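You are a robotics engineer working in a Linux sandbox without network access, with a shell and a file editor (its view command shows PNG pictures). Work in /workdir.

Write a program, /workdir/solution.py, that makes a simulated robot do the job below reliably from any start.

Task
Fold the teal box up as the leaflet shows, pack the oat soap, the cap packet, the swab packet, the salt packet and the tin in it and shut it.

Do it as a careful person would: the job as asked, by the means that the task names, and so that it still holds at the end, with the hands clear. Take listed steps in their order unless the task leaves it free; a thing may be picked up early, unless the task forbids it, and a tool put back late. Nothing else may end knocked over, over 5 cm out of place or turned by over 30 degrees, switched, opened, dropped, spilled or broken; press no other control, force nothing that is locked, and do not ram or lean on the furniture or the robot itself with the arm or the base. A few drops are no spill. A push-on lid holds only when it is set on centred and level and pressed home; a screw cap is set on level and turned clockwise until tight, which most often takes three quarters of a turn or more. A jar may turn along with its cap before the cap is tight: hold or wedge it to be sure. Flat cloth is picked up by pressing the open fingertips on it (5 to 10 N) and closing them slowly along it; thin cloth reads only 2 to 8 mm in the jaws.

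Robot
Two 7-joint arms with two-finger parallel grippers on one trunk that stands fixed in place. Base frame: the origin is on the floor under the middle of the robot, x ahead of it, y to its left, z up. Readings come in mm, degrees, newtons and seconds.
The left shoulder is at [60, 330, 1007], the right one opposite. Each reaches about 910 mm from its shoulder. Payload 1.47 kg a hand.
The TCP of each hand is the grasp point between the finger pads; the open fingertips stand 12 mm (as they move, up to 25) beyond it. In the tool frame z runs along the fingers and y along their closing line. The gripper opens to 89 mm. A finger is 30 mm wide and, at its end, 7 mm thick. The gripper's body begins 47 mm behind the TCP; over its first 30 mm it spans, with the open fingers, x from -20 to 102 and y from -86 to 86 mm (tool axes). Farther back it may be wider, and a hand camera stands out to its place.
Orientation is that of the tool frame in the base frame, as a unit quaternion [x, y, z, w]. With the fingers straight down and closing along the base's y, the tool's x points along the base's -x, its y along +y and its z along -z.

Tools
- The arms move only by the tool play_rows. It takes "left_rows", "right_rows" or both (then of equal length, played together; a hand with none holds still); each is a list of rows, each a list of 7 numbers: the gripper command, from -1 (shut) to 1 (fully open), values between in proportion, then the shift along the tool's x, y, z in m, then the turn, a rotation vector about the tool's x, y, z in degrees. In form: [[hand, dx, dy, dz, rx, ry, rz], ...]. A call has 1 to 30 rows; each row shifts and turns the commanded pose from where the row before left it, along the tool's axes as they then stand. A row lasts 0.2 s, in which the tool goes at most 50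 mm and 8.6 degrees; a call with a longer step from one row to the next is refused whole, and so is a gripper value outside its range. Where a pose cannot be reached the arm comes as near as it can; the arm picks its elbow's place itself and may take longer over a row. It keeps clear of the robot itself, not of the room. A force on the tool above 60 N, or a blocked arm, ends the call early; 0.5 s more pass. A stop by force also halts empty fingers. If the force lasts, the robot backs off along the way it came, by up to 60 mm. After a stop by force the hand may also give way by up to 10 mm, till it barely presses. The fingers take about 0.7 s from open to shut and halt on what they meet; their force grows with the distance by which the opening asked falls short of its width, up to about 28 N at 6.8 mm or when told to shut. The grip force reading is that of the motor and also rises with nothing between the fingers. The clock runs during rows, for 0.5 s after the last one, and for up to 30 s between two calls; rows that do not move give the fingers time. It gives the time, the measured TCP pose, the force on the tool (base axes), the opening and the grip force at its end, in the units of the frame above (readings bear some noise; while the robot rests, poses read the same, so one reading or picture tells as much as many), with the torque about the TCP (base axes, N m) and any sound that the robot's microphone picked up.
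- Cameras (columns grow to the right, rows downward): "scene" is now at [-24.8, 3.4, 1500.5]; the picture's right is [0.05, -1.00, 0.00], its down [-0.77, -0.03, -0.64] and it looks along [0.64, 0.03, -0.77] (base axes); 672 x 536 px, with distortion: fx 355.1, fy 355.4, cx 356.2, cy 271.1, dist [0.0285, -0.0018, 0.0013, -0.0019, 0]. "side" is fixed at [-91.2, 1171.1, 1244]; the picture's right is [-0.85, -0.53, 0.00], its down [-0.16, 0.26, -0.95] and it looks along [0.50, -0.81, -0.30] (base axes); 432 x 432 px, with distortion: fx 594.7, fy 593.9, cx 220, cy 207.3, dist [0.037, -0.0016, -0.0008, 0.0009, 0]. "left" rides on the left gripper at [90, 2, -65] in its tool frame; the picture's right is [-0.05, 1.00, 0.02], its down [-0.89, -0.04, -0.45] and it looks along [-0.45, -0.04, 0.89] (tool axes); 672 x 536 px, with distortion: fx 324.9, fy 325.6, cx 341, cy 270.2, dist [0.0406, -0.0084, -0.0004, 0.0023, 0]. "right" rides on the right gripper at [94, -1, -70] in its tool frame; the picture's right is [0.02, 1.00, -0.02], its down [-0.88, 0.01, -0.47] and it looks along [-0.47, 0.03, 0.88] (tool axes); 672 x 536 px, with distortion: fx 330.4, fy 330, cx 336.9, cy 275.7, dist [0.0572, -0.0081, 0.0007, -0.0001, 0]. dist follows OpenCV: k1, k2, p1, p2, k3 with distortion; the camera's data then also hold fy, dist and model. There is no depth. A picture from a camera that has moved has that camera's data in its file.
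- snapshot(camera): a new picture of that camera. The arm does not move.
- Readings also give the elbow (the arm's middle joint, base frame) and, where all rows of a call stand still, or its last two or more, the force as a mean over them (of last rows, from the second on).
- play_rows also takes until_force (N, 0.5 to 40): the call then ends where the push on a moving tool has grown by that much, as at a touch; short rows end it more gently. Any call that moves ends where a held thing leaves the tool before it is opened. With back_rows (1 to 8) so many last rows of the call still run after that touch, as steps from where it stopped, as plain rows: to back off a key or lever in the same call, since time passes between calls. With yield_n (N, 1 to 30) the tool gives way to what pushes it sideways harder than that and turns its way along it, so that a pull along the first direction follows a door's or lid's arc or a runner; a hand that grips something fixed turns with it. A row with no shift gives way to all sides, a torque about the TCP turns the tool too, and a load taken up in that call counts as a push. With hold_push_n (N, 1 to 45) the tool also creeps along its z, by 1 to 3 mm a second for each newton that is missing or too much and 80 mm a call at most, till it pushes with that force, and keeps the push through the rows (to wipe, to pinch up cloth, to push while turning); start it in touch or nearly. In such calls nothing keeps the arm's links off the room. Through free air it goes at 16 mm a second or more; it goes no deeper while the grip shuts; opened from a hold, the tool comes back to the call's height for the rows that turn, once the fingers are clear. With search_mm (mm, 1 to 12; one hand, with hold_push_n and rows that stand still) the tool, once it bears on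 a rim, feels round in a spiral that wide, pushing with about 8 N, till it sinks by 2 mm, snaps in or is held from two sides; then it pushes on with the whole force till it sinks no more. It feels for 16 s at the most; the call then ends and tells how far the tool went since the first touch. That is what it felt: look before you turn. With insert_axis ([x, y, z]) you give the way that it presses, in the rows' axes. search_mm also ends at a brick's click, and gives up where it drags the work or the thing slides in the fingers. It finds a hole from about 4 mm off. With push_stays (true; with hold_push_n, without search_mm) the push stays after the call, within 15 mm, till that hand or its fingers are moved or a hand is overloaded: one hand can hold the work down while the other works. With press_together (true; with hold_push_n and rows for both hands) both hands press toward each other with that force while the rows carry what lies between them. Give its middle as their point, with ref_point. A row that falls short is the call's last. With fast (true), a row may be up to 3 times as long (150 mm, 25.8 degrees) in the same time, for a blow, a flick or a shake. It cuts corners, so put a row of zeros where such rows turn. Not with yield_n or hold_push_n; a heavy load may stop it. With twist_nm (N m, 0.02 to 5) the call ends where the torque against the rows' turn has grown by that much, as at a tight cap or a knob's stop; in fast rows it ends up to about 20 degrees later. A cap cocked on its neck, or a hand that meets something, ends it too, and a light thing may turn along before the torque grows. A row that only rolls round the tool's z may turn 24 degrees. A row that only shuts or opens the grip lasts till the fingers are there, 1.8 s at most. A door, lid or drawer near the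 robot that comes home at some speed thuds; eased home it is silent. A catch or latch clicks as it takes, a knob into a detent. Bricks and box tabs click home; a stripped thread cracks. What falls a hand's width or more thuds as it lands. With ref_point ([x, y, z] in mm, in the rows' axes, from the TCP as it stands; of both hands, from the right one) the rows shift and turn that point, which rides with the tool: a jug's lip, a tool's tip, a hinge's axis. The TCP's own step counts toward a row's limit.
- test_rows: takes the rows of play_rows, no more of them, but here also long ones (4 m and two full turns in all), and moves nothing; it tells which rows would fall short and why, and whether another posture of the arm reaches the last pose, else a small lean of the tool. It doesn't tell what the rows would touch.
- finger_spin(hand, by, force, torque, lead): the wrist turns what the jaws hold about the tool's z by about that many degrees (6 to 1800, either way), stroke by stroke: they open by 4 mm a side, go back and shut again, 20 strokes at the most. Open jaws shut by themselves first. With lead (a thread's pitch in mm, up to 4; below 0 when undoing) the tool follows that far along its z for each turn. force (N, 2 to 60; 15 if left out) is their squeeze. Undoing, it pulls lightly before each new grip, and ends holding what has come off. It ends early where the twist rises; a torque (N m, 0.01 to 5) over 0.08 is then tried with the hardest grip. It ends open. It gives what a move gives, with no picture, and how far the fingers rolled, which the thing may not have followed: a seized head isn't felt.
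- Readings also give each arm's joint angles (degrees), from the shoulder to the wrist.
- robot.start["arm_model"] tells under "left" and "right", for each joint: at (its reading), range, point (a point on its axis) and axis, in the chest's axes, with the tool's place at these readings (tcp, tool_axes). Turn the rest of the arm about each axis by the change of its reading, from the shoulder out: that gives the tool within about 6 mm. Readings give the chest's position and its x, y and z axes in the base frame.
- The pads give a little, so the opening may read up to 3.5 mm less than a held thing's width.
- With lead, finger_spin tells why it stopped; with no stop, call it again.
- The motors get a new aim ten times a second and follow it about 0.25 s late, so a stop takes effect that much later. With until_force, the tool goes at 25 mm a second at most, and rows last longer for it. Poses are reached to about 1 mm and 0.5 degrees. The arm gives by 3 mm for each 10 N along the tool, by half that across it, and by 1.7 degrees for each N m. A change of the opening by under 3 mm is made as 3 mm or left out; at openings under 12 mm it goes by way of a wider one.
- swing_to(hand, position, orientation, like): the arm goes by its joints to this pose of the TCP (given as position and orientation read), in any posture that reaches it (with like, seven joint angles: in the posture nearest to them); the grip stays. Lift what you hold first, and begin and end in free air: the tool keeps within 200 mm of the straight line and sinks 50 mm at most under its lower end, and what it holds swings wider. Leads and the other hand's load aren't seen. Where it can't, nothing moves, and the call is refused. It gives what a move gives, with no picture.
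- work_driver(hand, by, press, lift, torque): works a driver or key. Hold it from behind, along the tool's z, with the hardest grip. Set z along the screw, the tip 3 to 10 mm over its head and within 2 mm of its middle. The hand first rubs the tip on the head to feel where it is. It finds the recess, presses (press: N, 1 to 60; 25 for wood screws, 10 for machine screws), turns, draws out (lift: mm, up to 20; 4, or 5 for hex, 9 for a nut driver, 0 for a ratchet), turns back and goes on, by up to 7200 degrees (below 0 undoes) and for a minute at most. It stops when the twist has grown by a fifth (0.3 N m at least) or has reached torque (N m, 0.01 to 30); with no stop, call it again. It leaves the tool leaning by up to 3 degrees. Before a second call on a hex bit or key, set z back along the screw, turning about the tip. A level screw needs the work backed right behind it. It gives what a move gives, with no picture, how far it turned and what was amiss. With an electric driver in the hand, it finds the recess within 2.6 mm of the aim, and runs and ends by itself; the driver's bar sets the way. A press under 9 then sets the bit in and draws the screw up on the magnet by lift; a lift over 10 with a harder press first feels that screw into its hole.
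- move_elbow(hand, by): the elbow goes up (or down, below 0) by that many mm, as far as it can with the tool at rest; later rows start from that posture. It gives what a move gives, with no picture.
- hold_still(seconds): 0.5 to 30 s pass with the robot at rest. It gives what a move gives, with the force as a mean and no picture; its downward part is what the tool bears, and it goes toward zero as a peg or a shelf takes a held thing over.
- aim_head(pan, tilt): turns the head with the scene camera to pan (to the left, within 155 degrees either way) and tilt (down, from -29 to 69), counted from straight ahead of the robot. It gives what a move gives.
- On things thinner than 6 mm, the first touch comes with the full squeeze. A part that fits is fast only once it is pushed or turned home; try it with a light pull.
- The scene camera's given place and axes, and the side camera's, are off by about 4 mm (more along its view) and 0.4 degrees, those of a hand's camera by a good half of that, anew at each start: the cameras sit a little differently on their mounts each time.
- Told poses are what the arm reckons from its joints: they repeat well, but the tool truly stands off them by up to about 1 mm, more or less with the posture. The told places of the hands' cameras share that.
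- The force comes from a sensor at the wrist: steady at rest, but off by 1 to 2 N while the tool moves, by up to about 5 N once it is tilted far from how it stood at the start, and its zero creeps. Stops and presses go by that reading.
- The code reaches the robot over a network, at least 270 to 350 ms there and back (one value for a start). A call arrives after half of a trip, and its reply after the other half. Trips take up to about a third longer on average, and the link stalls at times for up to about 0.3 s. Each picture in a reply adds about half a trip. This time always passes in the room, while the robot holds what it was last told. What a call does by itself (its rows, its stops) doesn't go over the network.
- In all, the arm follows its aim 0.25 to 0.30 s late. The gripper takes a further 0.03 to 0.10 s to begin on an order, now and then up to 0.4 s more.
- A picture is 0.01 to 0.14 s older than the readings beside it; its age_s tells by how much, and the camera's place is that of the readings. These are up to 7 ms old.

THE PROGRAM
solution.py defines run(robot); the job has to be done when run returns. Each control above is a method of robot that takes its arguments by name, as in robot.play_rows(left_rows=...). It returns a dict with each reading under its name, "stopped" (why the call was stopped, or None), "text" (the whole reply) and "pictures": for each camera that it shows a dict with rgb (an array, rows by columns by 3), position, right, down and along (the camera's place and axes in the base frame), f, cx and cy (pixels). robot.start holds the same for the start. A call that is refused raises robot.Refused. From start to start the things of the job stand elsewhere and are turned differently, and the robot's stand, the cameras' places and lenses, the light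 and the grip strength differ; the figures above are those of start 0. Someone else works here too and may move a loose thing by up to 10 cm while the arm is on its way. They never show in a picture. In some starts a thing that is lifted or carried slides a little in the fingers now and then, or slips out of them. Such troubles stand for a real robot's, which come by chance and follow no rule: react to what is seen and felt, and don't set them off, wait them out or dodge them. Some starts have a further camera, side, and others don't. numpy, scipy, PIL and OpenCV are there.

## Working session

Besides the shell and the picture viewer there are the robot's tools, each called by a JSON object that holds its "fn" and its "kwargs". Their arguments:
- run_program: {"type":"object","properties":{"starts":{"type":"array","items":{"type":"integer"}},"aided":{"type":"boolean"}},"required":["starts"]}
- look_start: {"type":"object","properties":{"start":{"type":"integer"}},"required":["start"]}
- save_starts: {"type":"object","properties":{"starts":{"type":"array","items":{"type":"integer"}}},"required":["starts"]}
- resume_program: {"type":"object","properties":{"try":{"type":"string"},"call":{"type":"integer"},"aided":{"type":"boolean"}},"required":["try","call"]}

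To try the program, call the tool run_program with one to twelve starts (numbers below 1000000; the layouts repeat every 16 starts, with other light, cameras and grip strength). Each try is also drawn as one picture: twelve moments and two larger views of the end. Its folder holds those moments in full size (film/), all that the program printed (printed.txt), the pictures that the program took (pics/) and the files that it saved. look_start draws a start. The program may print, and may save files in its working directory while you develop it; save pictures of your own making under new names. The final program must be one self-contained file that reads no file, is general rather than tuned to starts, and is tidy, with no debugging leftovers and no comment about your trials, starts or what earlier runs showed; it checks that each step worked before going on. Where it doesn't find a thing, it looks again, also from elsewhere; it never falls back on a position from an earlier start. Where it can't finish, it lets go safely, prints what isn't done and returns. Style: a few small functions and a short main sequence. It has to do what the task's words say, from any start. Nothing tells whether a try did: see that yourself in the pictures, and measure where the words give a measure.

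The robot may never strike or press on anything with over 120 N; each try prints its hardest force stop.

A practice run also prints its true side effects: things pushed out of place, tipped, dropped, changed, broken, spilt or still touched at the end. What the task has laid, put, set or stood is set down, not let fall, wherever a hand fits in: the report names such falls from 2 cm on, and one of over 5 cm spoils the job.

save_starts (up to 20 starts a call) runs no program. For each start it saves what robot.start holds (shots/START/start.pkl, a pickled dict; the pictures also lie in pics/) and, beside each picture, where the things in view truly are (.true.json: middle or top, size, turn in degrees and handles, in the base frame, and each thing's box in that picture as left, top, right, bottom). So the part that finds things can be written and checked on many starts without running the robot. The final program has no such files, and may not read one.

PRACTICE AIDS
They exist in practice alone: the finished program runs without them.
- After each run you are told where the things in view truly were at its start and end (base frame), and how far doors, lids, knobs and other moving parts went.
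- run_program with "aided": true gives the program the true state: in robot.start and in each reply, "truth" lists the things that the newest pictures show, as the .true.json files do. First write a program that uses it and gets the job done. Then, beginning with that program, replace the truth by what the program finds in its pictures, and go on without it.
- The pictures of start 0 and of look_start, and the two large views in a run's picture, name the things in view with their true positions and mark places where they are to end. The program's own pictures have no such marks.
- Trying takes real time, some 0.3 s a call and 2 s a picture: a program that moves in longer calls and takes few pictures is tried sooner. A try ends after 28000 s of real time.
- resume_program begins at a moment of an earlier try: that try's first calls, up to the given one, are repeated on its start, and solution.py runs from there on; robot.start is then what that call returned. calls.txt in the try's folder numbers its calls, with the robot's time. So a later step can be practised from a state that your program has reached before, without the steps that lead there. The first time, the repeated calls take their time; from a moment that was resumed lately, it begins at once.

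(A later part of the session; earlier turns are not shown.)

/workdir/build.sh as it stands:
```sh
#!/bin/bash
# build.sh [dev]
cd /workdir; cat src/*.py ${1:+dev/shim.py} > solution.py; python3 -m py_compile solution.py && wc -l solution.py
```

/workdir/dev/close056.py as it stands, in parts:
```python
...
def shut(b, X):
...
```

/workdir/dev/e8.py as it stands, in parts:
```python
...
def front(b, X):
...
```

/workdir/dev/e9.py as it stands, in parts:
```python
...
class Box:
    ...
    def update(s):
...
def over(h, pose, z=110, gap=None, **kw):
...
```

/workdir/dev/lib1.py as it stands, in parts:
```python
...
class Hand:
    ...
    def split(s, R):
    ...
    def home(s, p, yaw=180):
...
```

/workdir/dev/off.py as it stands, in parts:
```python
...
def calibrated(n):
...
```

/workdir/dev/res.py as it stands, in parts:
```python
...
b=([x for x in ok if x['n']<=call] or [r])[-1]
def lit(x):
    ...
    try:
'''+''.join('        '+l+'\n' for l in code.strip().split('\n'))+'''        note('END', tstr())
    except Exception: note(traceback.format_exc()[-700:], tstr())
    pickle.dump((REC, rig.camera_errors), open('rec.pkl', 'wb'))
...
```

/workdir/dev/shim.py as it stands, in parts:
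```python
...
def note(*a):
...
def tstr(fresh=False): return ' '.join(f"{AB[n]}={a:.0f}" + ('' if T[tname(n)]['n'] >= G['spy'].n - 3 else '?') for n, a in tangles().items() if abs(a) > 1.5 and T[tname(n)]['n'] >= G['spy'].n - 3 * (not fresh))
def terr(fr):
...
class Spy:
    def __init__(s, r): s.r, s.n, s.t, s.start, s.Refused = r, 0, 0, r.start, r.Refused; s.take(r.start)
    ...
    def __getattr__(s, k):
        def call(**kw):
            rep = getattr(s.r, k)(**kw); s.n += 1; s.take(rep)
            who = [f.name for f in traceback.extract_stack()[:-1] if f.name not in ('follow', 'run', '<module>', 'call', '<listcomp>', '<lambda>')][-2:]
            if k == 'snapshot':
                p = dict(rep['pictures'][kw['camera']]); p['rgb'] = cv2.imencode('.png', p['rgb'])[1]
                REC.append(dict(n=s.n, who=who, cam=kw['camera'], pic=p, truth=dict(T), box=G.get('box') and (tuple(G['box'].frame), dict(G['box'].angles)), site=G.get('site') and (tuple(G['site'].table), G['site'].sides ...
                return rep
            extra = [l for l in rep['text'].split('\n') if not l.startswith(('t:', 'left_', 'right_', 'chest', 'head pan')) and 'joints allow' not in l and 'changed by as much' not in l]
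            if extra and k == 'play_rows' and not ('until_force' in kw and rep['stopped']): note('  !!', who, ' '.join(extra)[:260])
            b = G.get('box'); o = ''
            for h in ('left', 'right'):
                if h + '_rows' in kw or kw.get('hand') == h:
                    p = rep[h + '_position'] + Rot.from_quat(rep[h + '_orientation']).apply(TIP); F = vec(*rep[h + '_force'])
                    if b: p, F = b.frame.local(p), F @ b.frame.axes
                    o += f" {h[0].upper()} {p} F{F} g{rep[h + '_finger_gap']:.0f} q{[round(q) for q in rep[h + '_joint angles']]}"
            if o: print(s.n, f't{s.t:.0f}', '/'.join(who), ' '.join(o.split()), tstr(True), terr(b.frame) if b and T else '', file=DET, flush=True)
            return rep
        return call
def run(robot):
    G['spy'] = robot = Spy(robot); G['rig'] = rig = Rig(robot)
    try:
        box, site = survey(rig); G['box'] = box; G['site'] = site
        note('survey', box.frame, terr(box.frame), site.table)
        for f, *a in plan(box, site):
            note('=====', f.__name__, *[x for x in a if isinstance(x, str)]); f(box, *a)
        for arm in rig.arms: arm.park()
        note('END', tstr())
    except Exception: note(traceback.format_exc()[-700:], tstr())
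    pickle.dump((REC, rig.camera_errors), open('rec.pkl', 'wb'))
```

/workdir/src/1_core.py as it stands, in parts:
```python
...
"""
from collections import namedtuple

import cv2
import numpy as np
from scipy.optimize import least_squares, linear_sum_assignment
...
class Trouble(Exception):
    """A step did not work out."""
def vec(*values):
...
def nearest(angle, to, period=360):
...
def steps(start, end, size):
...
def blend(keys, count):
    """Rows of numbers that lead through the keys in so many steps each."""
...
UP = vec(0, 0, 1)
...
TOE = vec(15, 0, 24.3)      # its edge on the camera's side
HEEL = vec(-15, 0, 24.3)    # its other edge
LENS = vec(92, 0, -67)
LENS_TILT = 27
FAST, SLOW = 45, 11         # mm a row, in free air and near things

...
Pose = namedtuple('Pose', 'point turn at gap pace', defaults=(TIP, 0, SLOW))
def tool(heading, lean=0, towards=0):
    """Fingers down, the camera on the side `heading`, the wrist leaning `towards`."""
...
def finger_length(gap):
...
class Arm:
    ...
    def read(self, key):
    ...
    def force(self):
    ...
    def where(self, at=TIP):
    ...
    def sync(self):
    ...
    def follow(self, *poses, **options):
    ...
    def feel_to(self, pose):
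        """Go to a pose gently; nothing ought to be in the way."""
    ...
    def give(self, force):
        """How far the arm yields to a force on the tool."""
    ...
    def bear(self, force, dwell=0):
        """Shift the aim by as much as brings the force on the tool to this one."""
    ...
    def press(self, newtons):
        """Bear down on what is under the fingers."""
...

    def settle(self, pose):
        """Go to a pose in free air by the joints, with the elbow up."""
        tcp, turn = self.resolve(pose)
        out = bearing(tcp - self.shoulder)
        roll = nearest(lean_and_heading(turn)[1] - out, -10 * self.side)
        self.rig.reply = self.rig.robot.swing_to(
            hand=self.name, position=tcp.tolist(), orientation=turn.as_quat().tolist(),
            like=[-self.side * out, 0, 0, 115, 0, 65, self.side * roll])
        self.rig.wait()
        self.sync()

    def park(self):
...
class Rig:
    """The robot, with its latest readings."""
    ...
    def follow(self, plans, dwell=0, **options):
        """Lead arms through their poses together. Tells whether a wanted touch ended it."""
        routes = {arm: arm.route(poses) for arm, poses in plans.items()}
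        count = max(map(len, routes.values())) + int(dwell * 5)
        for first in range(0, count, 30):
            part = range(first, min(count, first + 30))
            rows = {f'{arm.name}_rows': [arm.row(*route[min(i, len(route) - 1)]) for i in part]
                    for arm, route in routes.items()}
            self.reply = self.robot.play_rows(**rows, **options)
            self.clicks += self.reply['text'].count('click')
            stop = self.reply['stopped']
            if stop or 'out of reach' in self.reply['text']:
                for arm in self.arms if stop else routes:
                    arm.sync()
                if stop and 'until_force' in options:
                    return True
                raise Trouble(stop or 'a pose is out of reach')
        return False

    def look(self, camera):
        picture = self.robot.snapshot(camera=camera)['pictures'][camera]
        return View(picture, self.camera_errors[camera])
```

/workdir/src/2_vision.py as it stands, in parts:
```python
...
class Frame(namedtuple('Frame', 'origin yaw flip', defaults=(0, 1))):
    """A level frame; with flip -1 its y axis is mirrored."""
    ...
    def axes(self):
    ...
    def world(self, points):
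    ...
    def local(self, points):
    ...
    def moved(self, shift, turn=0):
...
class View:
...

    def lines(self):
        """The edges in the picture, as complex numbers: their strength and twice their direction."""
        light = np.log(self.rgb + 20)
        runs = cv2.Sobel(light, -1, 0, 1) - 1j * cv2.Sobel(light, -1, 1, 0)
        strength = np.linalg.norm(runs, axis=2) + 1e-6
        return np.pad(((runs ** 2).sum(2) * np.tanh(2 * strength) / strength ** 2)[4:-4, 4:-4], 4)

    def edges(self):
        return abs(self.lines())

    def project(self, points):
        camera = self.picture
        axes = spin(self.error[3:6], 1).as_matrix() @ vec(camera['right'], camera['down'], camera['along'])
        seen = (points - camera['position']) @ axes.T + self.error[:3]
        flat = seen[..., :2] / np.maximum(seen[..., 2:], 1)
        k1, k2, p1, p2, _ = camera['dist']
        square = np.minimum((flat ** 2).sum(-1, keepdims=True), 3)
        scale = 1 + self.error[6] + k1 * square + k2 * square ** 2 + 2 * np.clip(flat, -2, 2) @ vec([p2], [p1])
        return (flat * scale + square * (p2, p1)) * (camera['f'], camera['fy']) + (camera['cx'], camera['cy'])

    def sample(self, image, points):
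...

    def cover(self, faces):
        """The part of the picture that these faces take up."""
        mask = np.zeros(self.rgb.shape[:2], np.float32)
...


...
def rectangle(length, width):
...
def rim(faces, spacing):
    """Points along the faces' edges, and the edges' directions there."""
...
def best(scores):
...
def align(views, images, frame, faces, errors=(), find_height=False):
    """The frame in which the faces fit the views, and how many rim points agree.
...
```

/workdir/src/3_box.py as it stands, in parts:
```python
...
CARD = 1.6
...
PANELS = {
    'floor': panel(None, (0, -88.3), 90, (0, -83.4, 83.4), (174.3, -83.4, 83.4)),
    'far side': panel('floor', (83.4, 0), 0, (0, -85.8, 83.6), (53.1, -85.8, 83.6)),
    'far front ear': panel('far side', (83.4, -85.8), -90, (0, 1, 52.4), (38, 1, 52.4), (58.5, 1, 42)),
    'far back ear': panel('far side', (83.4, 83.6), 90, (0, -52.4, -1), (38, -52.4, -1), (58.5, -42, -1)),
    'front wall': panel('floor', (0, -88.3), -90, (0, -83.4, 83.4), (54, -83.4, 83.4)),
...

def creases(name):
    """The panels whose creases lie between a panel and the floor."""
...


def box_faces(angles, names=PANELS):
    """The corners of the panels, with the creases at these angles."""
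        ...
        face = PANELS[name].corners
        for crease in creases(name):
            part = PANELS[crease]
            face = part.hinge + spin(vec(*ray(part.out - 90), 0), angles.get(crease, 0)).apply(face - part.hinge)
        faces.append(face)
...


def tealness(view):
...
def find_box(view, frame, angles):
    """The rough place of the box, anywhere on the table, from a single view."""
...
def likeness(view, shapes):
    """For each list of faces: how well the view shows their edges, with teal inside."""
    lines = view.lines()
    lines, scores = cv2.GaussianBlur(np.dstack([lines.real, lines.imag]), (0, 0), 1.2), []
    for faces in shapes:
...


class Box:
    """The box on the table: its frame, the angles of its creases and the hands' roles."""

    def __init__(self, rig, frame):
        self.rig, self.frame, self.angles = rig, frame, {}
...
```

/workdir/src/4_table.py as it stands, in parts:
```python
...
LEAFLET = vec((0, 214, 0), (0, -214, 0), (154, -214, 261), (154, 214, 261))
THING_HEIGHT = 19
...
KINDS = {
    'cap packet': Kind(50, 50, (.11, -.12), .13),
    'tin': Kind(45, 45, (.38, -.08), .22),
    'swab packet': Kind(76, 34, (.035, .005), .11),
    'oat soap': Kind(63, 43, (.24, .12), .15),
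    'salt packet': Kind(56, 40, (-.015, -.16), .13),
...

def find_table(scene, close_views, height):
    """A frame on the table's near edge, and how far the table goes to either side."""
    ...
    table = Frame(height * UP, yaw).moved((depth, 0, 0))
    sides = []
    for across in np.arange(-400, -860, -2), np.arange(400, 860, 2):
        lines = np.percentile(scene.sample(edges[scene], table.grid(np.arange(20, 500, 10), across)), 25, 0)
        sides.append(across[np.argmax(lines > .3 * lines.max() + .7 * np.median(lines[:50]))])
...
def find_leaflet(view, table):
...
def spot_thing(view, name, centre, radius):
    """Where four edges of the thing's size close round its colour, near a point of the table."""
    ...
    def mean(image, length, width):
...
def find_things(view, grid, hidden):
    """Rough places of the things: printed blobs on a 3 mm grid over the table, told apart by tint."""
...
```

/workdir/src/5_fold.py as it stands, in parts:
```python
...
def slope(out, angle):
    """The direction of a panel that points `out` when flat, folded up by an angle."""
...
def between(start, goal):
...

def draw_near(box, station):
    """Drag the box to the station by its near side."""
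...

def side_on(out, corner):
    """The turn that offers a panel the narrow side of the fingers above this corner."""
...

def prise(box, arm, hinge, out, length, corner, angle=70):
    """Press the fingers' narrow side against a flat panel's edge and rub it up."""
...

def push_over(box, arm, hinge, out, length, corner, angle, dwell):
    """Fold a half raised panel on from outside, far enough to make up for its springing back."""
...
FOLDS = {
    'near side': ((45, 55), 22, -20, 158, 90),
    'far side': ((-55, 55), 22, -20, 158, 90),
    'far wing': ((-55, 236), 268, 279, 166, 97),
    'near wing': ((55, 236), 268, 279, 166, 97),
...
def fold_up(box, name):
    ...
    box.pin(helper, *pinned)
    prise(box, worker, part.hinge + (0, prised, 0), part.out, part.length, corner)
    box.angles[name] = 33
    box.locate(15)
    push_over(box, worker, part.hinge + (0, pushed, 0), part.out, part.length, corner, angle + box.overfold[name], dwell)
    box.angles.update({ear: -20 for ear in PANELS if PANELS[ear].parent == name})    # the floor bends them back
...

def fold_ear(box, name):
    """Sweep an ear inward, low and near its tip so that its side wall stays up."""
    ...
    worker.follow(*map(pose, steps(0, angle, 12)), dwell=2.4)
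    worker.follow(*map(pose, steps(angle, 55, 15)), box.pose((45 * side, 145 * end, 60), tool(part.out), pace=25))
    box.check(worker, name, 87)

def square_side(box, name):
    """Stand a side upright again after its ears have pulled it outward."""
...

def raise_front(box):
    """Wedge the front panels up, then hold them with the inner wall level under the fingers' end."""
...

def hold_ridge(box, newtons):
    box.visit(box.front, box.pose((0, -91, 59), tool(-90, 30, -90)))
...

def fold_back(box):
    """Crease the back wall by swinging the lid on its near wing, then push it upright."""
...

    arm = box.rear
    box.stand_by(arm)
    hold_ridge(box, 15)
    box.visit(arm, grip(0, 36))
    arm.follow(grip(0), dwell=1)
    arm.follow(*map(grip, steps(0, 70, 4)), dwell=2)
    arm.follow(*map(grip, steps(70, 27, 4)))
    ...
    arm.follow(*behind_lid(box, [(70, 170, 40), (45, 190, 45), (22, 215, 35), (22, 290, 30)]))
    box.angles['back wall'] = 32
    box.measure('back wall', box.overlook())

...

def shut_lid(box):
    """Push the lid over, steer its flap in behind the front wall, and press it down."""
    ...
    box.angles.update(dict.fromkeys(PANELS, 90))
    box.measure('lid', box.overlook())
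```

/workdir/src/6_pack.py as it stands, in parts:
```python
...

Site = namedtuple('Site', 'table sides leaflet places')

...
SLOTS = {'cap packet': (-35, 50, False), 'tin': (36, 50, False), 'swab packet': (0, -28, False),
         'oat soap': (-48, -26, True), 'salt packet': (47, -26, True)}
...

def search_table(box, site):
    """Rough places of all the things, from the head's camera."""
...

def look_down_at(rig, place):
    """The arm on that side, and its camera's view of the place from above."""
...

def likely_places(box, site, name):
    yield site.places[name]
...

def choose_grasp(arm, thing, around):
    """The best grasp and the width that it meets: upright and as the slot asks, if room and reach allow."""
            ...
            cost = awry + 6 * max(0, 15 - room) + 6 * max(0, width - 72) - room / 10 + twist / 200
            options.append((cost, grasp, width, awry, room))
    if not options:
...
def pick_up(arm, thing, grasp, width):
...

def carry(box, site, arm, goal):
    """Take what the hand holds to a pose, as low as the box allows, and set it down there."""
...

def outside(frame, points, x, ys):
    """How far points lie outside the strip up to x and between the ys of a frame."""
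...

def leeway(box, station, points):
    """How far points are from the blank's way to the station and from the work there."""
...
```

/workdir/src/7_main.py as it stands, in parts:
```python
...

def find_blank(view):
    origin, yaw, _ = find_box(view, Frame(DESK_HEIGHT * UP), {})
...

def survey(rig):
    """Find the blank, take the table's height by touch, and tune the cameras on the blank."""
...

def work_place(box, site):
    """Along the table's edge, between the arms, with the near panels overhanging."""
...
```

View /workdir/tmp/a.png

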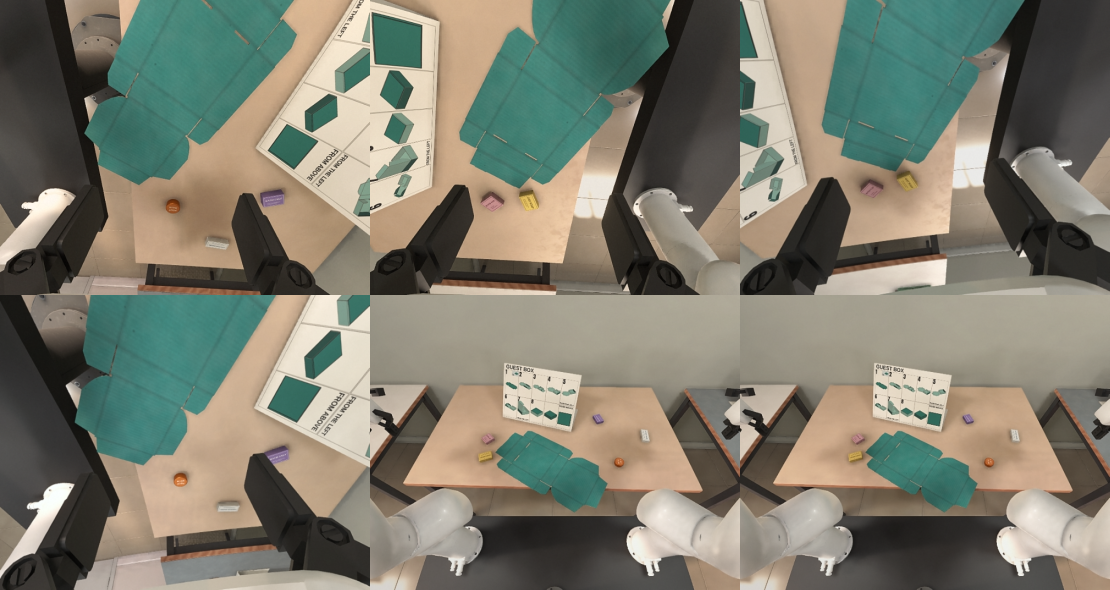

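```bash
cd /workdir && cp -r src tmp/src_063 && python3 - <<'E'
import re
def sub(f,a,b,n=1):
    s=open(f).read(); assert s.count(a)>=1,(f,a); open(f,'w').write(s.replace(a,b) if n==0 else s.replace(a,b,n))
def swap(f,start,end,new):
    s=open(f).read(); i=s.index(start); j=s.index(end,i) if end else len(s); open(f,'w').write(s[:i]+new+s[j:])
f='src/1_core.py'
sub(f,'''    def settle(self, pose):''','''    def rise(self, height):
        """Ease off whatever the fingers press on, then go straight up to a height."""
        rise = height - self.where()[2]
        if rise > 20:
            eased = self.give(1.2 * self.force()) * (np.linalg.norm(self.force()) > 5)
            self.follow(self.moved(eased, pace=6), self.moved(eased + 10 * UP), self.moved(eased + rise * UP, pace=FAST))

    def settle(self, pose):''')
swap(f,"                for arm in self.arms if stop","    def look",'''                short = max(np.linalg.norm(arm.tcp - arm.read('position')) for arm in routes)
                for arm in self.arms if stop else routes:
                    arm.sync()
                if stop and 'until_force' in options:
                    return True
                if stop or short > 8:
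                    raise Trouble(stop or 'a pose is out of reach')
        return False

    def withdraw(self):
        """Let go of the card and take both hands aside, the higher one first."""
        for arm in sorted(self.arms, key=lambda arm: -arm.tcp[2]):
            if arm.where()[2] < CLEAR_HEIGHT - 100:
                arm.follow(arm.moved(arm.give(arm.force()), pace=6))
                arm.follow(arm.moved(gap=max(arm.gap, 16)), dwell=.6)
            arm.rise(CLEAR_HEIGHT)
            arm.park()

''')
sub(f,"FAST, SLOW = 45, 11 ","CLEAR_HEIGHT = 1000         # above everything but the leaflet\nFAST, SLOW = 45, 11 ")

f='src/2_vision.py'
sub(f,'''    def cover(self, faces):''','''    def along(self, lines, points, runs):
        """How strongly the lines at these points run in these directions."""
        run = np.angle((self.project(points + runs) - self.project(points)) @ (1, 1j))
        return (self.sample(lines, points) @ (1, 1j) / np.exp(2j * run)).real

    def cover(self, faces):''')
swap(f,"    def lines(self):","    def project",'''    def lines(self):
        """The edges in the picture, as vectors of their strength and twice their direction."""
        light = np.log(self.rgb + 20)
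        runs = cv2.Sobel(light, -1, 0, 1) - 1j * cv2.Sobel(light, -1, 1, 0)
        strength = np.linalg.norm(runs, axis=2) + 1e-6
        lines = np.pad(((runs ** 2).sum(2) * np.tanh(2 * strength) / strength ** 2)[4:-4, 4:-4], 4)
        return np.dstack([lines.real, lines.imag])

    def edges(self):
        return np.linalg.norm(self.lines(), axis=2)

''')

f='src/3_box.py'
swap(f,"    lines = view.lines()\n","class Box",'''    lines, scores = cv2.GaussianBlur(view.lines(), (0, 0), 1.2), []
    for faces in shapes:
        inside = view.sample(view.rgb, rim([.85 * face + .15 * face.mean(0) for face in faces], 5)[:1])
        scores.append(view.along(lines, *rim(faces, 3)[:, None]).mean() - np.mean(inside @ (1, -.7, 0) > 15))
    return vec(*scores)


def overflow(views, faces):
    """The teal just outside the faces' silhouette, as a share of that just inside."""
    outer = inner = 1
    for view in views:
        cover, teal = view.cover(faces), tealness(view) > .6
        beyond, within = (cv2.distanceTransform(np.uint8(cover == side), cv2.DIST_L2, 3)[teal] for side in (0, 1))
        outer, inner = outer + np.sum((3 < beyond) & (beyond < 12)), inner + np.sum((0 < within) & (within < 9))
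    return outer / inner


''')
swap(f,"    def __init__(self, rig, frame):",None,'''    def __init__(self, rig, site, frame):
        self.rig, self.site, self.frame = rig, site, frame
        self.rear, self.front = rig.arms[::frame.flip]
        self.angles, self.overfold = dict.fromkeys(PANELS, 0), dict.fromkeys(PANELS, 0)

    def pose(self, *details, **more):
        return self.frame.pose(*details, **more)

    def locate(self, leeway=np.inf, misfit=.17):
        """Fit the frame to what the cameras show now."""
        views, faces = [self.rig.look(camera) for camera in ('scene', 'left', 'right')], box_faces(self.angles)
        frame, agreeing = align(views, [*map(tealness, views)], self.frame, faces)
        if (agreeing < 120 or np.linalg.norm(frame.origin - self.frame.origin) > leeway
                or overflow(views, [*map(frame.world, faces)]) > misfit):
            raise Trouble('the box is not as expected')
        self.frame = frame
        return views

    def overlook(self, **limits):
        """Locate the box with both hands looking in from above its ends."""
        for arm in self.front, self.rear:
            self.stand_by(arm, 0, 215)
        return self.locate(**limits)

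    def search(self, name):
        """After a mishap, find the box anew, and the angles of the panel that was in work."""
        self.rig.withdraw()
        self.frame = find_box(self.rig.look('scene'), self.frame, self.angles)
        views = self.overlook(misfit=np.inf)
        for crease in creases(name if name in PANELS else 'floor')[::-1]:
            self.measure(crease, views)
        self.locate(misfit=.4)

    def measure(self, name, views):
        """The angle of a panel's crease that fits the views best."""
        moving, angles = [other for other in PANELS if name in creases(other)], np.arange(-30, 130, 1.5)
        shapes = [[*map(self.frame.world, box_faces({**self.angles, name: angle}, moving))] for angle in angles]
        self.angles[name] = angles[np.argmax(sum(likeness(view, shapes) for view in views))]
        return self.angles[name]

    def check(self, arm, name, wanted, slack=10):
        """Look at a fold from two heights; if it is short, the next try folds it further."""
        views = []
        for height in 110, 170:
            self.lift(arm, height)
            views.append(self.rig.look(arm.name))
        lack = wanted - self.measure(name, views)
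        if lack > slack:
            self.overfold[name] += 5 * (lack < 30)
            raise Trouble(f'the {name} sprang back too far')

    def lift(self, arm, height=110):
        arm.rise(self.frame.origin[2] + height)

    def stand_by(self, arm, heading=None, distance=330):
        """Take a hand back to its own end of the box."""
        end = 1 if arm is self.rear else -1
        rest = self.pose((0, 75 + distance * end, 240), tool(90 * end if heading is None else heading))
        if self.frame.local(arm.where())[2] < 200:
            self.lift(arm, 130)
            arm.follow(arm.moved(rest.point - arm.where(), pace=FAST))
        arm.settle(rest)

    def visit(self, arm, pose, height=110):
        """Come down to a pose from above."""
        self.lift(arm, height)
        arm.follow(*[pose._replace(point=vec(*pose.point[:2], self.frame.origin[2] + level), pace=FAST)
                     for level in (height, height - 30)])
        arm.feel_to(pose)

    def pin(self, arm, x, y, lean=28):
        """Hold the card down with shut fingers, leaning away from the other hand."""
        away = 90 if arm is self.rear else -90
        self.visit(arm, self.pose((x, y, 4), tool(away, lean, away), TOE))
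        arm.press(32)
        self.locate(10)
''')

f='src/4_table.py'
swap(f,"def find_table(","    sides = []",'''def find_table(scene, close_views, blank):
    """A frame on the table's near edge, and how far the table goes to either side."""
    lines = [view.lines() * (cv2.dilate(tealness(view), np.ones((7, 7))) < .5)[..., None]
             for view in (scene, *close_views)]
    finds = []
    for yaw in np.arange(-16, 16, .25):
        frame = Frame((blank.origin[2] - CARD / 2) * UP, yaw)
        depths = np.arange(210, frame.local(blank.world((0, 75, 0)))[0] - 20)
        grid = frame.grid(depths, np.arange(-560, 560, 10))
        seen = [view.along(image, grid, frame.axes[:, 0]).mean(1) for view, image in zip((scene, *close_views), lines)]
        scores = seen[0] * (np.mean(seen[1:], 0).clip(0) + .03)
        finds.append((scores.max(), frame.moved((depths[scores.argmax()], 0, 0))))
    table, edges = max(finds, key=lambda find: find[0])[1], np.linalg.norm(lines[0], axis=2)
''')
sub(f,"edges[scene]","edges")

f='src/5_fold.py'
swap(f,"def draw_near","def side_on",'''def draw_near(box, name):
    """Drag the box to the station by a side that stands."""
    def grip(frame, gap=0):
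        return frame.pose((84.5 * np.sign(PANELS[name].hinge[0]), 30, 30), tool(90), gap=gap)

    arm, station, ends = box.front, box.site.station, vec((0, -150, 0), (0, 310, 0))
    box.overlook()
    for _ in range(4):
        if np.all(abs(station.local(box.frame.world(ends)) - ends) < (7, 20, 9)):
            return
        box.stand_by(box.rear)
        box.visit(arm, grip(box.frame, 36))
        arm.follow(grip(box.frame), dwell=1)
        arm.follow(*map(grip, between(box.frame, station)))
        arm.follow(grip(station, 36), dwell=.6)
        box.frame = station
        box.overlook()
    raise Trouble('the box does not follow the hand')


''')
swap(f,"def prise","def push_over",'''def catch_edge(arm, outward):
    """Slide the fingers along the table until they push against the card's edge."""
    arm.follow(arm.moved(-5 * UP, pace=3))
    for _ in range(2):
        if arm.force()[2] < 2.5:
            arm.follow(arm.moved(-arm.give(4 * UP) - .5 * UP, pace=3))
    down = 4.5 if arm.force()[2] >= 2.5 else 0    # no table lies under an overhanging edge
    for _ in range(8):
        arm.bear(9.5 * outward + down * UP)
        if arm.force() @ outward - arm.force()[2] > 7.5 - down:
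            return
    raise Trouble('the fingers did not catch the edge of the card')


def prise(box, arm, hinge, out, length, corner):
    """Rub a flat panel up by its edge: first a little, which gives a better hold, then far."""
    def rub(a):
        along, across = (box.frame.axes @ slope(out, a + quarter) for quarter in (0, 90))
        return arm.moved(pivot + length * along - arm.give(np.interp(a, (25, 66), (10, 7)) * along - across) - arm.tcp)

    def beside(a, clear=14):
        return box.pose(hinge + (length + clear) * slope(out, a), side_on(out, corner), corner)

    box.visit(arm, beside(3, 7))
    outward = box.frame.axes @ slope(out, 0)
    for angle in 17, 66:
        catch_edge(arm, outward)
        pivot = arm.tcp + arm.give(arm.force()) - length * outward
        arm.follow(*map(rub, (0, 3, *steps(7, angle, 7))), dwell=.6)
        arm.follow(*map(beside, steps(angle, 8, 25)), beside(3, 4))


''')
sub(f,"""((45, 55), 22, -20, 158, 90)""","""((60, 55), 50, -20, 158, 90)""")
sub(f,"""((-55, 55), 22, -20, 158, 90)""","""((-55, 55), 50, -20, 158, 90)""")
sub(f,"236), 268,","236), 242,",0)
swap(f,"    prise(box, worker, part.hinge","    push_over(box, worker",'''    if box.angles[name] < 22:
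        prise(box, worker, part.hinge + (0, prised, 0), part.out, part.length, corner)
        box.angles[name] = 32
        box.locate(15, np.inf)
    else:
        box.visit(worker, box.pose(part.hinge + (0, pushed, 8) + 68 * slope(part.out, 0), side_on(part.out, corner), corner))
''')
sub(f,"box.pose((45 * side, 145 * end, 60), tool(part.out), pace=25))","box.pose((0, 155 * end, 60), tool(part.out), pace=25))")
swap(f,"def raise_front","def hold_ridge",'''def over_front(box, way):
    """Poses over the front panels, from (y, z, lean) of the fingers' leading edge."""
    return [box.pose((0, y, z), tool(-90, lean, -90), HEEL, pace=7) for y, z, lean in way]


def pin_for_front(box):
    if box.rear.force()[2] < 15:
        box.stand_by(box.front)
        box.pin(box.rear, 0, 55, 25)


def wedge_up(box, name):
    """Prise the inner wall up, then get under it and drive the front wall up with it."""
    wedge = (-210, 13, 24), (-172, 13, 24), (-161, 34, 28), (-138, 60, 28), (-108, 73, 28), (-81, 74, 25), (-66, 71, 15)
    pin_for_front(box)
    if sum(map(box.angles.get, creases(name))) < 20:
        prise(box, box.front, vec(0, -146, 0), -90, 51.5, HEEL)
    else:
        box.visit(box.front, *over_front(box, wedge[:1]))
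    box.front.follow(*over_front(box, wedge), dwell=1)
    box.front.follow(*over_front(box, [(-90, 85, 20), (-160, 80, 20)]))
    box.angles.update({'wall top': 0, name: 29})
    box.check(box.front, 'front wall', 44, 15)


def crease_top(box, name):
    """Press on the ridge, and towards the ears, until the narrow top of the double wall lies over."""
    way = (-145, 56, 20), (-128, 57, 20), (-103, 67, 20), (-80, 67, 15), (-76, 60.5, 2)
    arm = box.front
    pin_for_front(box)
    box.visit(arm, *over_front(box, [(-160, 60, 20)]))
    arm.follow(*over_front(box, way))
    for newtons in 9, 12, 22, 28:
        arm.bear(newtons * box.frame.axes @ (0, -.42, 1), dwell=.4)
    for _ in range(8):
        ridge = arm.where()[2]
        arm.bear(36 * box.frame.axes @ (0, -.3, 1), dwell=4)
        if arm.where()[2] > ridge - .25:
            break
    if not 51 < box.frame.local(arm.where())[2] < 56.5:
        raise Trouble(f'the {name} did not give way')
    box.angles.update({name: 52, 'inner wall': 25})
    box.check(arm, 'front wall', 50, 15)


def roll_over(box, name):
    """Close the open jaws over the double wall, which rolls the inner wall down, and press its tabs home."""
    def pose(wall, depth, lean, gap):
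        point = PANELS['front wall'].hinge + (54 - depth) * slope(-90, wall) + slope(-90, wall - 90)
        return box.pose(point, tool(0, lean, -90), vec(0, max(gap, 6) / 2, finger_length(gap)), gap)

    def press_home(*forces):
        for newtons in forces:
            if not box.rig.clicks:
                arm.bear(newtons * UP, dwell=2)

    way = (30, 0, 40, 80), (55, 12, 45, 80), (88, 12, 45, 80), (89, 14, 45, 55), (90, 34, 45, 52), \\
        (90, 38, 35, 40), (90, 38, 17, 28), (90, 42, 6, 16), (90, 44, 0, 16)
    arm = box.front
    pin_for_front(box)
    box.visit(arm, pose(*way[0]), 130)
    arm.follow(*[pose(*row) for row in blend(way, 5)])
    for _ in range(8):
        if arm.read('finger_gap') > 7:    # the tabs scrape over the floor
            arm.follow(pose(90, 44, 0, 0), dwell=2.4)
    press_home(20, 30, 36, 40)
    arm.follow(arm.moved(arm.give(arm.force()), pace=4))
    arm.follow(arm.moved(gap=24), dwell=.6)
    box.angles.update({'wall top': 90, name: 90})
    box.check(arm, 'front wall', 90)
    box.visit(arm, box.pose((0, -86, 60), tool(-90)))
    press_home(15, 25, 35, 40, 40, 40)
    if not box.rig.clicks:
        raise Trouble('the tabs did not click home')


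''')
sub(f,"def fold_back(box):","def swing_up(box, name):")
sub(f,"""    box.angles['back wall'] = 32
    box.measure('back wall', box.overlook())""","""    box.angles[name] = 32
    if box.measure(name, box.overlook(misfit=np.inf)) < 20:
        raise Trouble(f'the {name} sprang back too far')""")
sub(f,"""    arm = box.rear
    box.stand_by(arm)
    hold_ridge(box, 15)
    box.visit(arm, grip(0, 36))
    arm.follow(grip(0), dwell=1)
    arm.follow(*map(grip, steps(0, 70, 4)), dwell=2)""","""    arm, start = box.rear, max(box.angles[name], 0)
    box.stand_by(arm)
    hold_ridge(box, 15)
    box.visit(arm, grip(start, 36), 110 + 3 * start)
    arm.follow(grip(start), dwell=1)
    arm.follow(*map(grip, steps(start, 70, 4)), dwell=2)""")
sub(f,"def shut_lid(box):","def shut(box, name):")
sub(f,"""    box.measure('lid', box.overlook())
""","""    if box.measure(name, box.overlook()) < 84:
        raise Trouble(f'the {name} sprang open again')
""")

f='src/6_pack.py'
sub(f,"Site = namedtuple('Site', 'table sides leaflet places')","Site = namedtuple('Site', 'table sides leaflet station places')")
swap(f,"def search_table","def look_down_at",'''def search_table(box):
    """Rough places of all the things, from the head's camera."""
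    box.rig.withdraw()
    scene, (table, (right, left), leaflet, *_) = box.rig.look('scene'), box.site
    hidden = scene.cover([leaflet.world(LEAFLET), leaflet.world(LEAFLET * (1.25, 1, 0))])
    return find_things(scene, table.grid(np.arange(6, 600, 3), np.arange(right + 20, left - 20, 3)), hidden)


''')
swap(f,"def likely_places","def choose_grasp",'''def likely_places(box, name):
    yield box.site.places[name]
    yield search_table(box)[name]
    yield box.frame.origin
    yield from box.site.table.grid((110, 270), np.arange(-500, 501, 200)).reshape(-1, 3)


def find_thing(box, name):
    """The arm that is over the thing, the thing and its neighbours."""
    for place in likely_places(box, name):
        for _ in range(2):
            arm, view = look_down_at(box.rig, place)
            thing = spot_thing(view, name, place, 170)
            if thing.score < .58:
                break
            if np.linalg.norm(thing.frame.origin - place) < 50:
                others = [spot_thing(view, other, at, 80) for other, at in box.site.places.items()
                          if other != name and np.linalg.norm(at - place) < 200]
                box.site.places[name] = thing.frame.origin
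                return arm, thing, [other for other in others if other.score > .4]
            place = thing.frame.origin
    raise Trouble(f'the {name} is nowhere to be seen')


def obstacles(box, others):
    leaflet = box.site.leaflet
    faces = [leaflet.world(LEAFLET * (1, share, 1)) for share in np.linspace(.04, 1, 13)]
    faces += [leaflet.world([(0, y, 0), (154, y, 261), (193, y, 0)]) for y in (-170, 170)]
    faces += [other.frame.world(rectangle(other.length, other.width) + z * UP) for other in others for z in (8, 19)]
    walls = rim(box_faces(box.angles), 5)[0]
    return KDTree(np.vstack([rim(faces, 5)[0], box.frame.world(walls[walls[:, 2] > 5])]))


''')
sub(f,"options.append((cost, grasp, width, awry, room))","options.append((cost, grasp, width, awry))")
swap(f,"def carry(","def outside",'''def carry(box, arm, goal):
    """Take what the hand holds over a pose, as low as the box allows."""
    start, table = arm.where(goal.at), box.site.table
    back = table.axes[:, 0] * min(0, 200 - table.local(start)[0])    # away from the leaflet
    walls = box.frame.world(rim(box_faces(box.angles), 10)[0])
    passed = KDTree(vec(*blend([start, start + back, goal.point], 30))[:, :2]).query(walls[:, :2])[0] < 110
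    level = np.max(walls[passed, 2], initial=table.origin[2] + THING_HEIGHT) + 35
    rise = (level - start[2]) * UP
    arm.follow(arm.moved(15 * UP), arm.moved(rise, pace=30), arm.moved(rise + back, pace=30),
               *[goal._replace(point=vec(*goal.point[:2], z), gap=arm.gap, pace=30)
                 for z in (level, min(level, goal.point[2] + 75))])


def set_down(arm, grasp):
    """Lower what the hand still holds until it stands, let go of it and rise."""
    if arm.read('finger_gap') > arm.gap + 1:
        arm.follow(arm.moved((grasp.point[2] - 6 - arm.where(grasp.at)[2]) * UP), until_force=3)
    arm.follow(arm.moved(gap=min(89, arm.read('finger_gap') + 9)), dwell=.8)
    arm.follow(arm.moved(60 * UP))
    arm.rise(CLEAR_HEIGHT)


''')
swap(f,"def leeway",None,'''def leeway(box, points):
    """How far points are from the work on the blank, on its way to the station and there."""
    station = box.site.station
    swept = [outside(frame, points, 150, (-215, 370)) for frame in between(box.frame, station)]
    return np.min([outside(box.frame, points, 180, (-40, 70)), *swept, outside(station, points, 180, (-250, 400))], 0)


def spare_spot(box, arm, name):
    table, (right, left), *_, places = box.site
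    spots = table.grid(np.arange(70, 260, 10), np.arange(right + 70, left - 70, 10)).reshape(-1, 3)
    reach = np.linalg.norm((spots - arm.shoulder)[:, :2], axis=1)
    apart = np.min([np.linalg.norm(spots - at, axis=1) for other, at in places.items() if other != name], 0)
    free = (leeway(box, spots) > 70) & (300 < reach) & (reach < 690)
    costs = np.linalg.norm(spots - places[name], axis=1) + 10 * np.maximum(0, 130 - apart) + 1e4 * ~free
    return spots[np.argmin(costs)]


def in_slot(box, thing, slack):
    """Whether a thing lies near its slot, and clear of where the lid's wings and flap come down."""
    if outside(box.frame, thing.frame.origin, 83, (-88, 86)) > 30:
        return False
    box.locate()
    middle, period = box.frame.local(thing.frame.origin), 180 if thing.length > thing.width else 90
    askew = 0 if thing.name == 'tin' else nearest(thing.frame.yaw - box.frame.yaw - 90, 0, period)
    corners = box.frame.moved(middle, 90 + askew).world(rectangle(thing.length, thing.width))
    return (outside(box.frame, corners, 74, (-76, 90)).max() == 0
            and abs(vec(*middle[:2] - SLOTS[thing.name][:2], askew)).max() < slack)


def shift_thing(box, name, placed, slot=None):
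    """Move a thing to its slot, or else to a spare spot, until it is seen to be well placed."""
    for _ in range(5):
        arm, thing, others = find_thing(box, name)
        if placed(thing):
            return
        grasp, width, awry = choose_grasp(arm, thing, obstacles(box, others))
        if slot and not awry:
            goal = box.pose((*slot[:2], 11), tool(0 if slot[2] else -90), grasp.at)
        else:
            goal = grasp._replace(point=grasp.point + spare_spot(box, arm, name) - thing.frame.origin)
        try:
            pick_up(arm, thing, grasp, width)
            carry(box, arm, goal)
        finally:
            box.site.places[name] = vec(*arm.where(grasp.at)[:2], box.site.table.origin[2])
            set_down(arm, grasp)
    raise Trouble(f'the {name} could not be put in its place')


def clear_away(box, name):
    shift_thing(box, name, lambda thing: leeway(box, thing.frame.origin) > 50)


def pack(box, name, slack=9):
    shift_thing(box, name, lambda thing: in_slot(box, thing, slack), SLOTS[name])


def check_on(box, name):
    pack(box, name, np.inf)
''')

f='src/7_main.py'
swap(f,"def survey",None,'''def work_place(table, flip):
    """Along the table's edge, between the arms, with the near panels overhanging."""
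    start = table.moved((108, 0, 0))
    return start.moved((0, -120 * flip - start.origin[1], CARD / 2))._replace(flip=flip)


def survey(rig):
    """Find the blank, take the table's height by touch, and tune the cameras on the blank."""
    rig.withdraw()
    rig.reply = rig.robot.aim_head(pan=0, tilt=52)
    blank, views = find_blank(rig.look('scene')), []
    middle = np.minimum(blank.world((0, 75, 390)), (560, 1e4, 1e4))
    for arm in rig.arms:
        for heading in 90 * arm.side, -90 * arm.side:
            arm.follow(Pose(middle + (0, heading, 0), tool(heading), LENS, 89, FAST))
            views.append(rig.look(arm.name))
        if arm is rig.right:
            height = feel_card(arm, views[-1], blank)
        arm.park()
    scene = rig.look('scene')
    if np.linalg.norm(find_blank(scene).origin - blank.origin) > 12:
        raise Trouble('the blank has moved')
    blank.origin[2] = height
    blank = align([scene, *views], [*map(tealness, [scene, *views])], blank, box_faces({}), rig.camera_errors.values())[0]
    table, sides = find_table(scene, views, blank)
    box = Box(rig, Site(table, sides, find_leaflet(scene, table), work_place(table, blank.flip), {}), blank)
    box.site.places.update(search_table(box))
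    return box


def plan(box):
    """The steps of the job, in the leaflet's order."""
    # The table's edge would catch the fingers where the near side is flush with it.
    flush = abs(box.site.table.local(box.frame.world((-140, 50, 0)))[0]) < 14
    first, second = ('far side', 'near side') if flush else ('near side', 'far side')
    return [*[(clear_away, name) for name in KINDS], (look_over, 'box'),
            (fold_up, first), (draw_near, first), (fold_up, second),
            *[(fold_in, f'{side} {end} ear') for end in ('front', 'back') for side in ('near', 'far')],
            (square_up, 'far side'), (square_up, 'near side'),
            (wedge_up, 'inner wall'), (crease, 'wall top'), (roll_over, 'inner wall'),
            (fold_up, 'far wing'), (fold_up, 'near wing'), (fold_up, 'flap'), (swing_up, 'back wall'),
            *[(step, name) for step in (pack, check_on) for name in SLOTS], (look_over, 'box'), (shut, 'lid')]


def persist(robot, step, recover):
    """Take a step; where it goes wrong, recover and take it anew."""
    for failures in range(TRIES):
        try:
            if failures:
                recover()
            return step()
        except (Trouble, robot.Refused) as trouble:
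            print(f'A step went wrong: {trouble}.')
    raise Trouble(f'{TRIES} tries failed')


def run(robot):
    rig, undone = Rig(robot), [(survey, 'table')]
    try:
        box = persist(robot, partial(survey, rig), rig.withdraw)
        undone = plan(box)
        while undone:
            step, name = undone[0]
            persist(robot, partial(step, box, name), partial(box.search, name))
            undone.pop(0)
        print('The box is folded, packed and shut.')
    except Trouble:
        print('Not done:', ', '.join(f"{step.__name__.replace('_', ' ')} the {name}" for step, name in undone))
    with suppress(Trouble):
        persist(robot, rig.withdraw, rig.wait)
''')
sub(f,"def work_place",'''def feel_card(arm, view, blank):
    """The height of the card's middle, by a touch where nothing lies on it."""
    spots = blank.grid((0,), (0, 70, 140, 210))
    bare = spots[best(view.sample(cv2.blur(np.float32(tealness(view) > .5), (61, 61)), spots).round(1))]
    arm.follow(Pose(bare + 45 * UP, tool(90), pace=FAST))
    if not arm.follow(arm.moved(-80 * UP, pace=3), until_force=3):
        raise Trouble('the fingers did not reach the table')
    height = arm.where()[2] - CARD / 2
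    arm.rise(CLEAR_HEIGHT)
    return height


def work_place''')
sub(f,"def find_blank","TRIES = 5\n\n\ndef find_blank")
sub('src/1_core.py',"from collections import namedtuple\n","from collections import namedtuple\nfrom contextlib import suppress\nfrom functools import partial\n")
f='src/5_fold.py'
sub(f,'def fold_ear','def fold_in'); sub(f,'def square_side','def square_up'); sub(f,'def crease_top','def crease')
sub(f,"def draw_near",'''def look_over(box, _):
    box.overlook()


def draw_near''')
s=open('src/3_box.py').read().replace('for crease in creases(name):','for hinged in creases(name):').replace('PANELS[crease]','PANELS[hinged]').replace('angles.get(crease, 0)','angles.get(hinged, 0)').replace('for crease in creases(name if','for hinged in creases(name if').replace('self.measure(crease,','self.measure(hinged,'); open('src/3_box.py','w').write(s)

f='dev/shim.py'
swap(f,"def run(robot):",None,'''def print(*a, **k):
    if 'file' in k: __import__('builtins').print(*a, **k)
    else: note('PRINT', *a, '|', tstr(), sys.exc_info()[2] and [f.name for f in traceback.extract_tb(sys.exc_info()[2]) if f.name != 'w'][1:] or ''); __import__('builtins').print(*a)
def after(owner, name, f):
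    g = owner[name] if isinstance(owner, dict) else getattr(owner, name)
    def w(*a, **k):
        r = g(*a, **k); f(r, *a); return r
    w.__name__ = name
    owner.__setitem__(name, w) if isinstance(owner, dict) else setattr(owner, name, w)
GL = globals()
after(GL, 'align', lambda r, v, i, f, *a: G.update(al=(r[1], f.local(r[0].origin)[:2], round(r[0].yaw - f.yaw, 1), 'err', *terr(r[0]))))
after(GL, 'overflow', lambda r, *a: note('locate', round(r, 2), *G['al']))
after(Box, 'measure', lambda r, b, name, v: note('measure', name, r, '|', tstr()))
after(GL, 'find_thing', lambda r, b, name: note('found', name, round(r[1].score, 2), r[1].frame.origin - T[name]['centre'] if T else '', b.frame.local(r[1].frame.origin), round(r[1].frame.yaw - b.frame.yaw)))
after(GL, 'choose_grasp', lambda r, *a: r[2] and note('grasp awry', round(r[1]), r[2]))
after(GL, 'survey', lambda b, rig: (G.update(box=b), note('survey', b.frame, terr(b.frame), b.site.table)))
after(Rig, '__init__', lambda r, rig, robot: G.update(rig=rig))
_persist, _run = persist, run
def persist(robot, step, recover):
    if hasattr(step, 'func'): note('=====', step.func.__name__, *step.args[1:])
    return _persist(robot, step, recover)
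def finish():
    G['rig'].look('scene'); note('END', tstr()); pickle.dump((REC, G['rig'].camera_errors), open('rec.pkl', 'wb'))
def run(robot):
    G['spy'] = robot = Spy(robot)
    try: _run(robot)
    except Exception: note(traceback.format_exc()[-700:], tstr())
    finish()
''')
sub(f,"site=G.get('site') and (tuple(G['site'].table), G['site'].sides, tuple(G['site'].leaflet), dict(G['site'].places))","site=G.get('box') and [dict(x) if isinstance(x, dict) else tuple(x) for x in G['box'].site]")
sub(f,"'<lambda>')","'<lambda>', 'w', '_run_code', '_run_module_as_main')")
f='dev/res.py'
swap(f,"    G['box'] = box","    for arm in rig.arms",'''    G['box'] = box = Box(rig, {f"Site(Frame(*{lit(s[0])}), {lit(s[1])}, Frame(*{lit(s[2])}), Frame(*{lit(s[3])}), {lit(s[4])})" if s else None}, Frame(*{lit(r['box'][0])})); box.angles.update({lit(b['box'][1])})
    def go_on(first, last=None):
        P = plan(box); N = [f'{f.__name__} {n}' for f, n in P]
        for step, name in P[N.index(first):last and N.index(last) + 1]: persist(robot, partial(step, box, name), partial(box.search, name))
''')
sub(f,"'''        note('END', tstr())\n    except","'''    except")
sub(f,"    pickle.dump((REC, rig.camera_errors), open('rec.pkl', 'wb'))","    finish()")
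E
./build.sh && python3 -m pyflakes solution.py; ./build.sh dev; du -sh runs; df -h /workdir | tail -1
cat > tmp/v6.py <<'E'
exec(open('/workdir/dev/off.py').read())
TAB=pickle.load(open('/workdir/data/tab.pkl','rb'))
for n in range(16):
    D,T,fr=calibrated(n)
    if n in (6,10,13):
        t=time.time(); print(find_table(D[0]['view'],[D[i]['view'] for i in (1,2,5,6)],fr),TAB[n][:2],time.time()-t)
    print(n, round(fr.yaw), Frame(*TAB[n][0]).local(fr.world((-140,50,0)))[0].round(), end='; ')
E
python3 tmp/v6.py
```

```text
1251 solution.py
1319 solution.py
1.5G	runs
/dev/vda        252G  3.4G   78G   5% /
0 27 93.0; 1 -15 79.0; 2 31 5.0; 3 -21 54.0; 4 9 43.0; 5 -21 51.0; (Frame(origin=array([371.2,  45.6, 738.2]), yaw=np.float64(7.0), flip=1), [np.int64(-762), np.int64(786)]) ((array([284.9,  -6.2, 738.2]), np.float64(-1.25), 1), [np.int64(-652), np.int64(694)]) 2.8962841033935547
6 -31 1.0; 7 -5 91.0; 8 16 55.0; 9 -33 40.0; (Frame(origin=array([ 544. , -133.1,  744.2]), yaw=np.float64(-13.75), flip=1), [np.int64(-622), np.int64(752)]) ((array([451.6, -55.5, 744.2]), np.float64(-7.0), 1), [np.int64(-702), np.int64(640)]) 5.996136665344238
10 42 55.0; 11 -11 65.0; 12 1 -29.0; (Frame(origin=array([357.9,   9.4, 738.2]), yaw=np.float64(1.5), flip=1), [np.int64(-626), np.int64(732)]) ((array([282.9,  -8.6, 738.2]), np.float64(-1.75), 1), [np.int64(-580), np.int64(760)]) 3.294637441635132
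13 15 8.0; 14 3 102.0; 15 29 78.0; 
python3.13: No module named pyflakes
```

```bash
cd /workdir && sed -i 's/view.along(image, grid, frame.axes\[:, 0\])/view.along(image, grid, frame.axes[:, 1])/' src/4_table.py && python3 tmp/v6.py | grep -o '(Frame.*' | cut -c1-260; cat > dev/lint.py <<'E'
import ast,builtins,glob,symtable
src=''.join(open(f).read() for f in sorted(glob.glob('/workdir/src/*.py')))
top=symtable.symtable(src,'s','exec'); G={s.get_name() for s in top.get_symbols() if s.is_assigned() or s.is_imported() or s.is_namespace()}
used=set()
def walk(t):
    for s in t.get_symbols():
        if s.is_referenced() and (s.is_global() or t is top): used.add(s.get_name())
        if t is not top and t.get_type()=='function' and s.is_local() and not s.is_referenced() and s.get_name()!='_' and not any(s.get_name() in c.get_identifiers() for c in t.get_children()): print('unused local',t.get_name(),s.get_name())
    for c in t.get_children(): walk(c)
walk(top)
print('undefined',used-G-set(dir(builtins)),'unused',G-used)
print('long',[i+1 for i,l in enumerate(src.split('\n')) if len(l)>120])
E
python3 dev/lint.py; ./build.sh dev
```

```text
(Frame(origin=array([284.9,  -6.2, 738.2]), yaw=np.float64(-1.25), flip=1), [np.int64(-652), np.int64(696)]) ((array([284.9,  -6.2, 738.2]), np.float64(-1.25), 1), [np.int64(-652), np.int64(694)]) 2.821683645248413
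(Frame(origin=array([451.6, -55.5, 744.2]), yaw=np.float64(-7.0), flip=1), [np.int64(-706), np.int64(642)]) ((array([451.6, -55.5, 744.2]), np.float64(-7.0), 1), [np.int64(-702), np.int64(640)]) 5.664711952209473
(Frame(origin=array([282.8,  -9.9, 738.2]), yaw=np.float64(-2.0), flip=1), [np.int64(-578), np.int64(764)]) ((array([282.9,  -8.6, 738.2]), np.float64(-1.75), 1), [np.int64(-580), np.int64(760)]) 3.335336446762085
unused local blend count
unused local follow part
unused local follow route
unused local genexpr .0
unused local rim spacing
unused local misfits frame
unused local align faces
unused local align reach
unused local find_box lens
unused local genexpr .0
unused local measure moving
unused local genexpr .0
unused local find_table grid
unused local find_leaflet edges
unused local find_leaflet points
unused local genexpr .0
unused local find_things tints
unused local between start
unused local between goal
unused local genexpr .0
unused local genexpr .0
unused local over_front box
unused local behind_lid box
unused local shut push
unused local shut steer
unused local obstacles leaflet
unused local choose_grasp shape
unused local pick_up shaft
unused local genexpr .0
undefined set() unused {'run', 'mirrored'}
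long [181, 770, 771, 1205]
1319 solution.py
```

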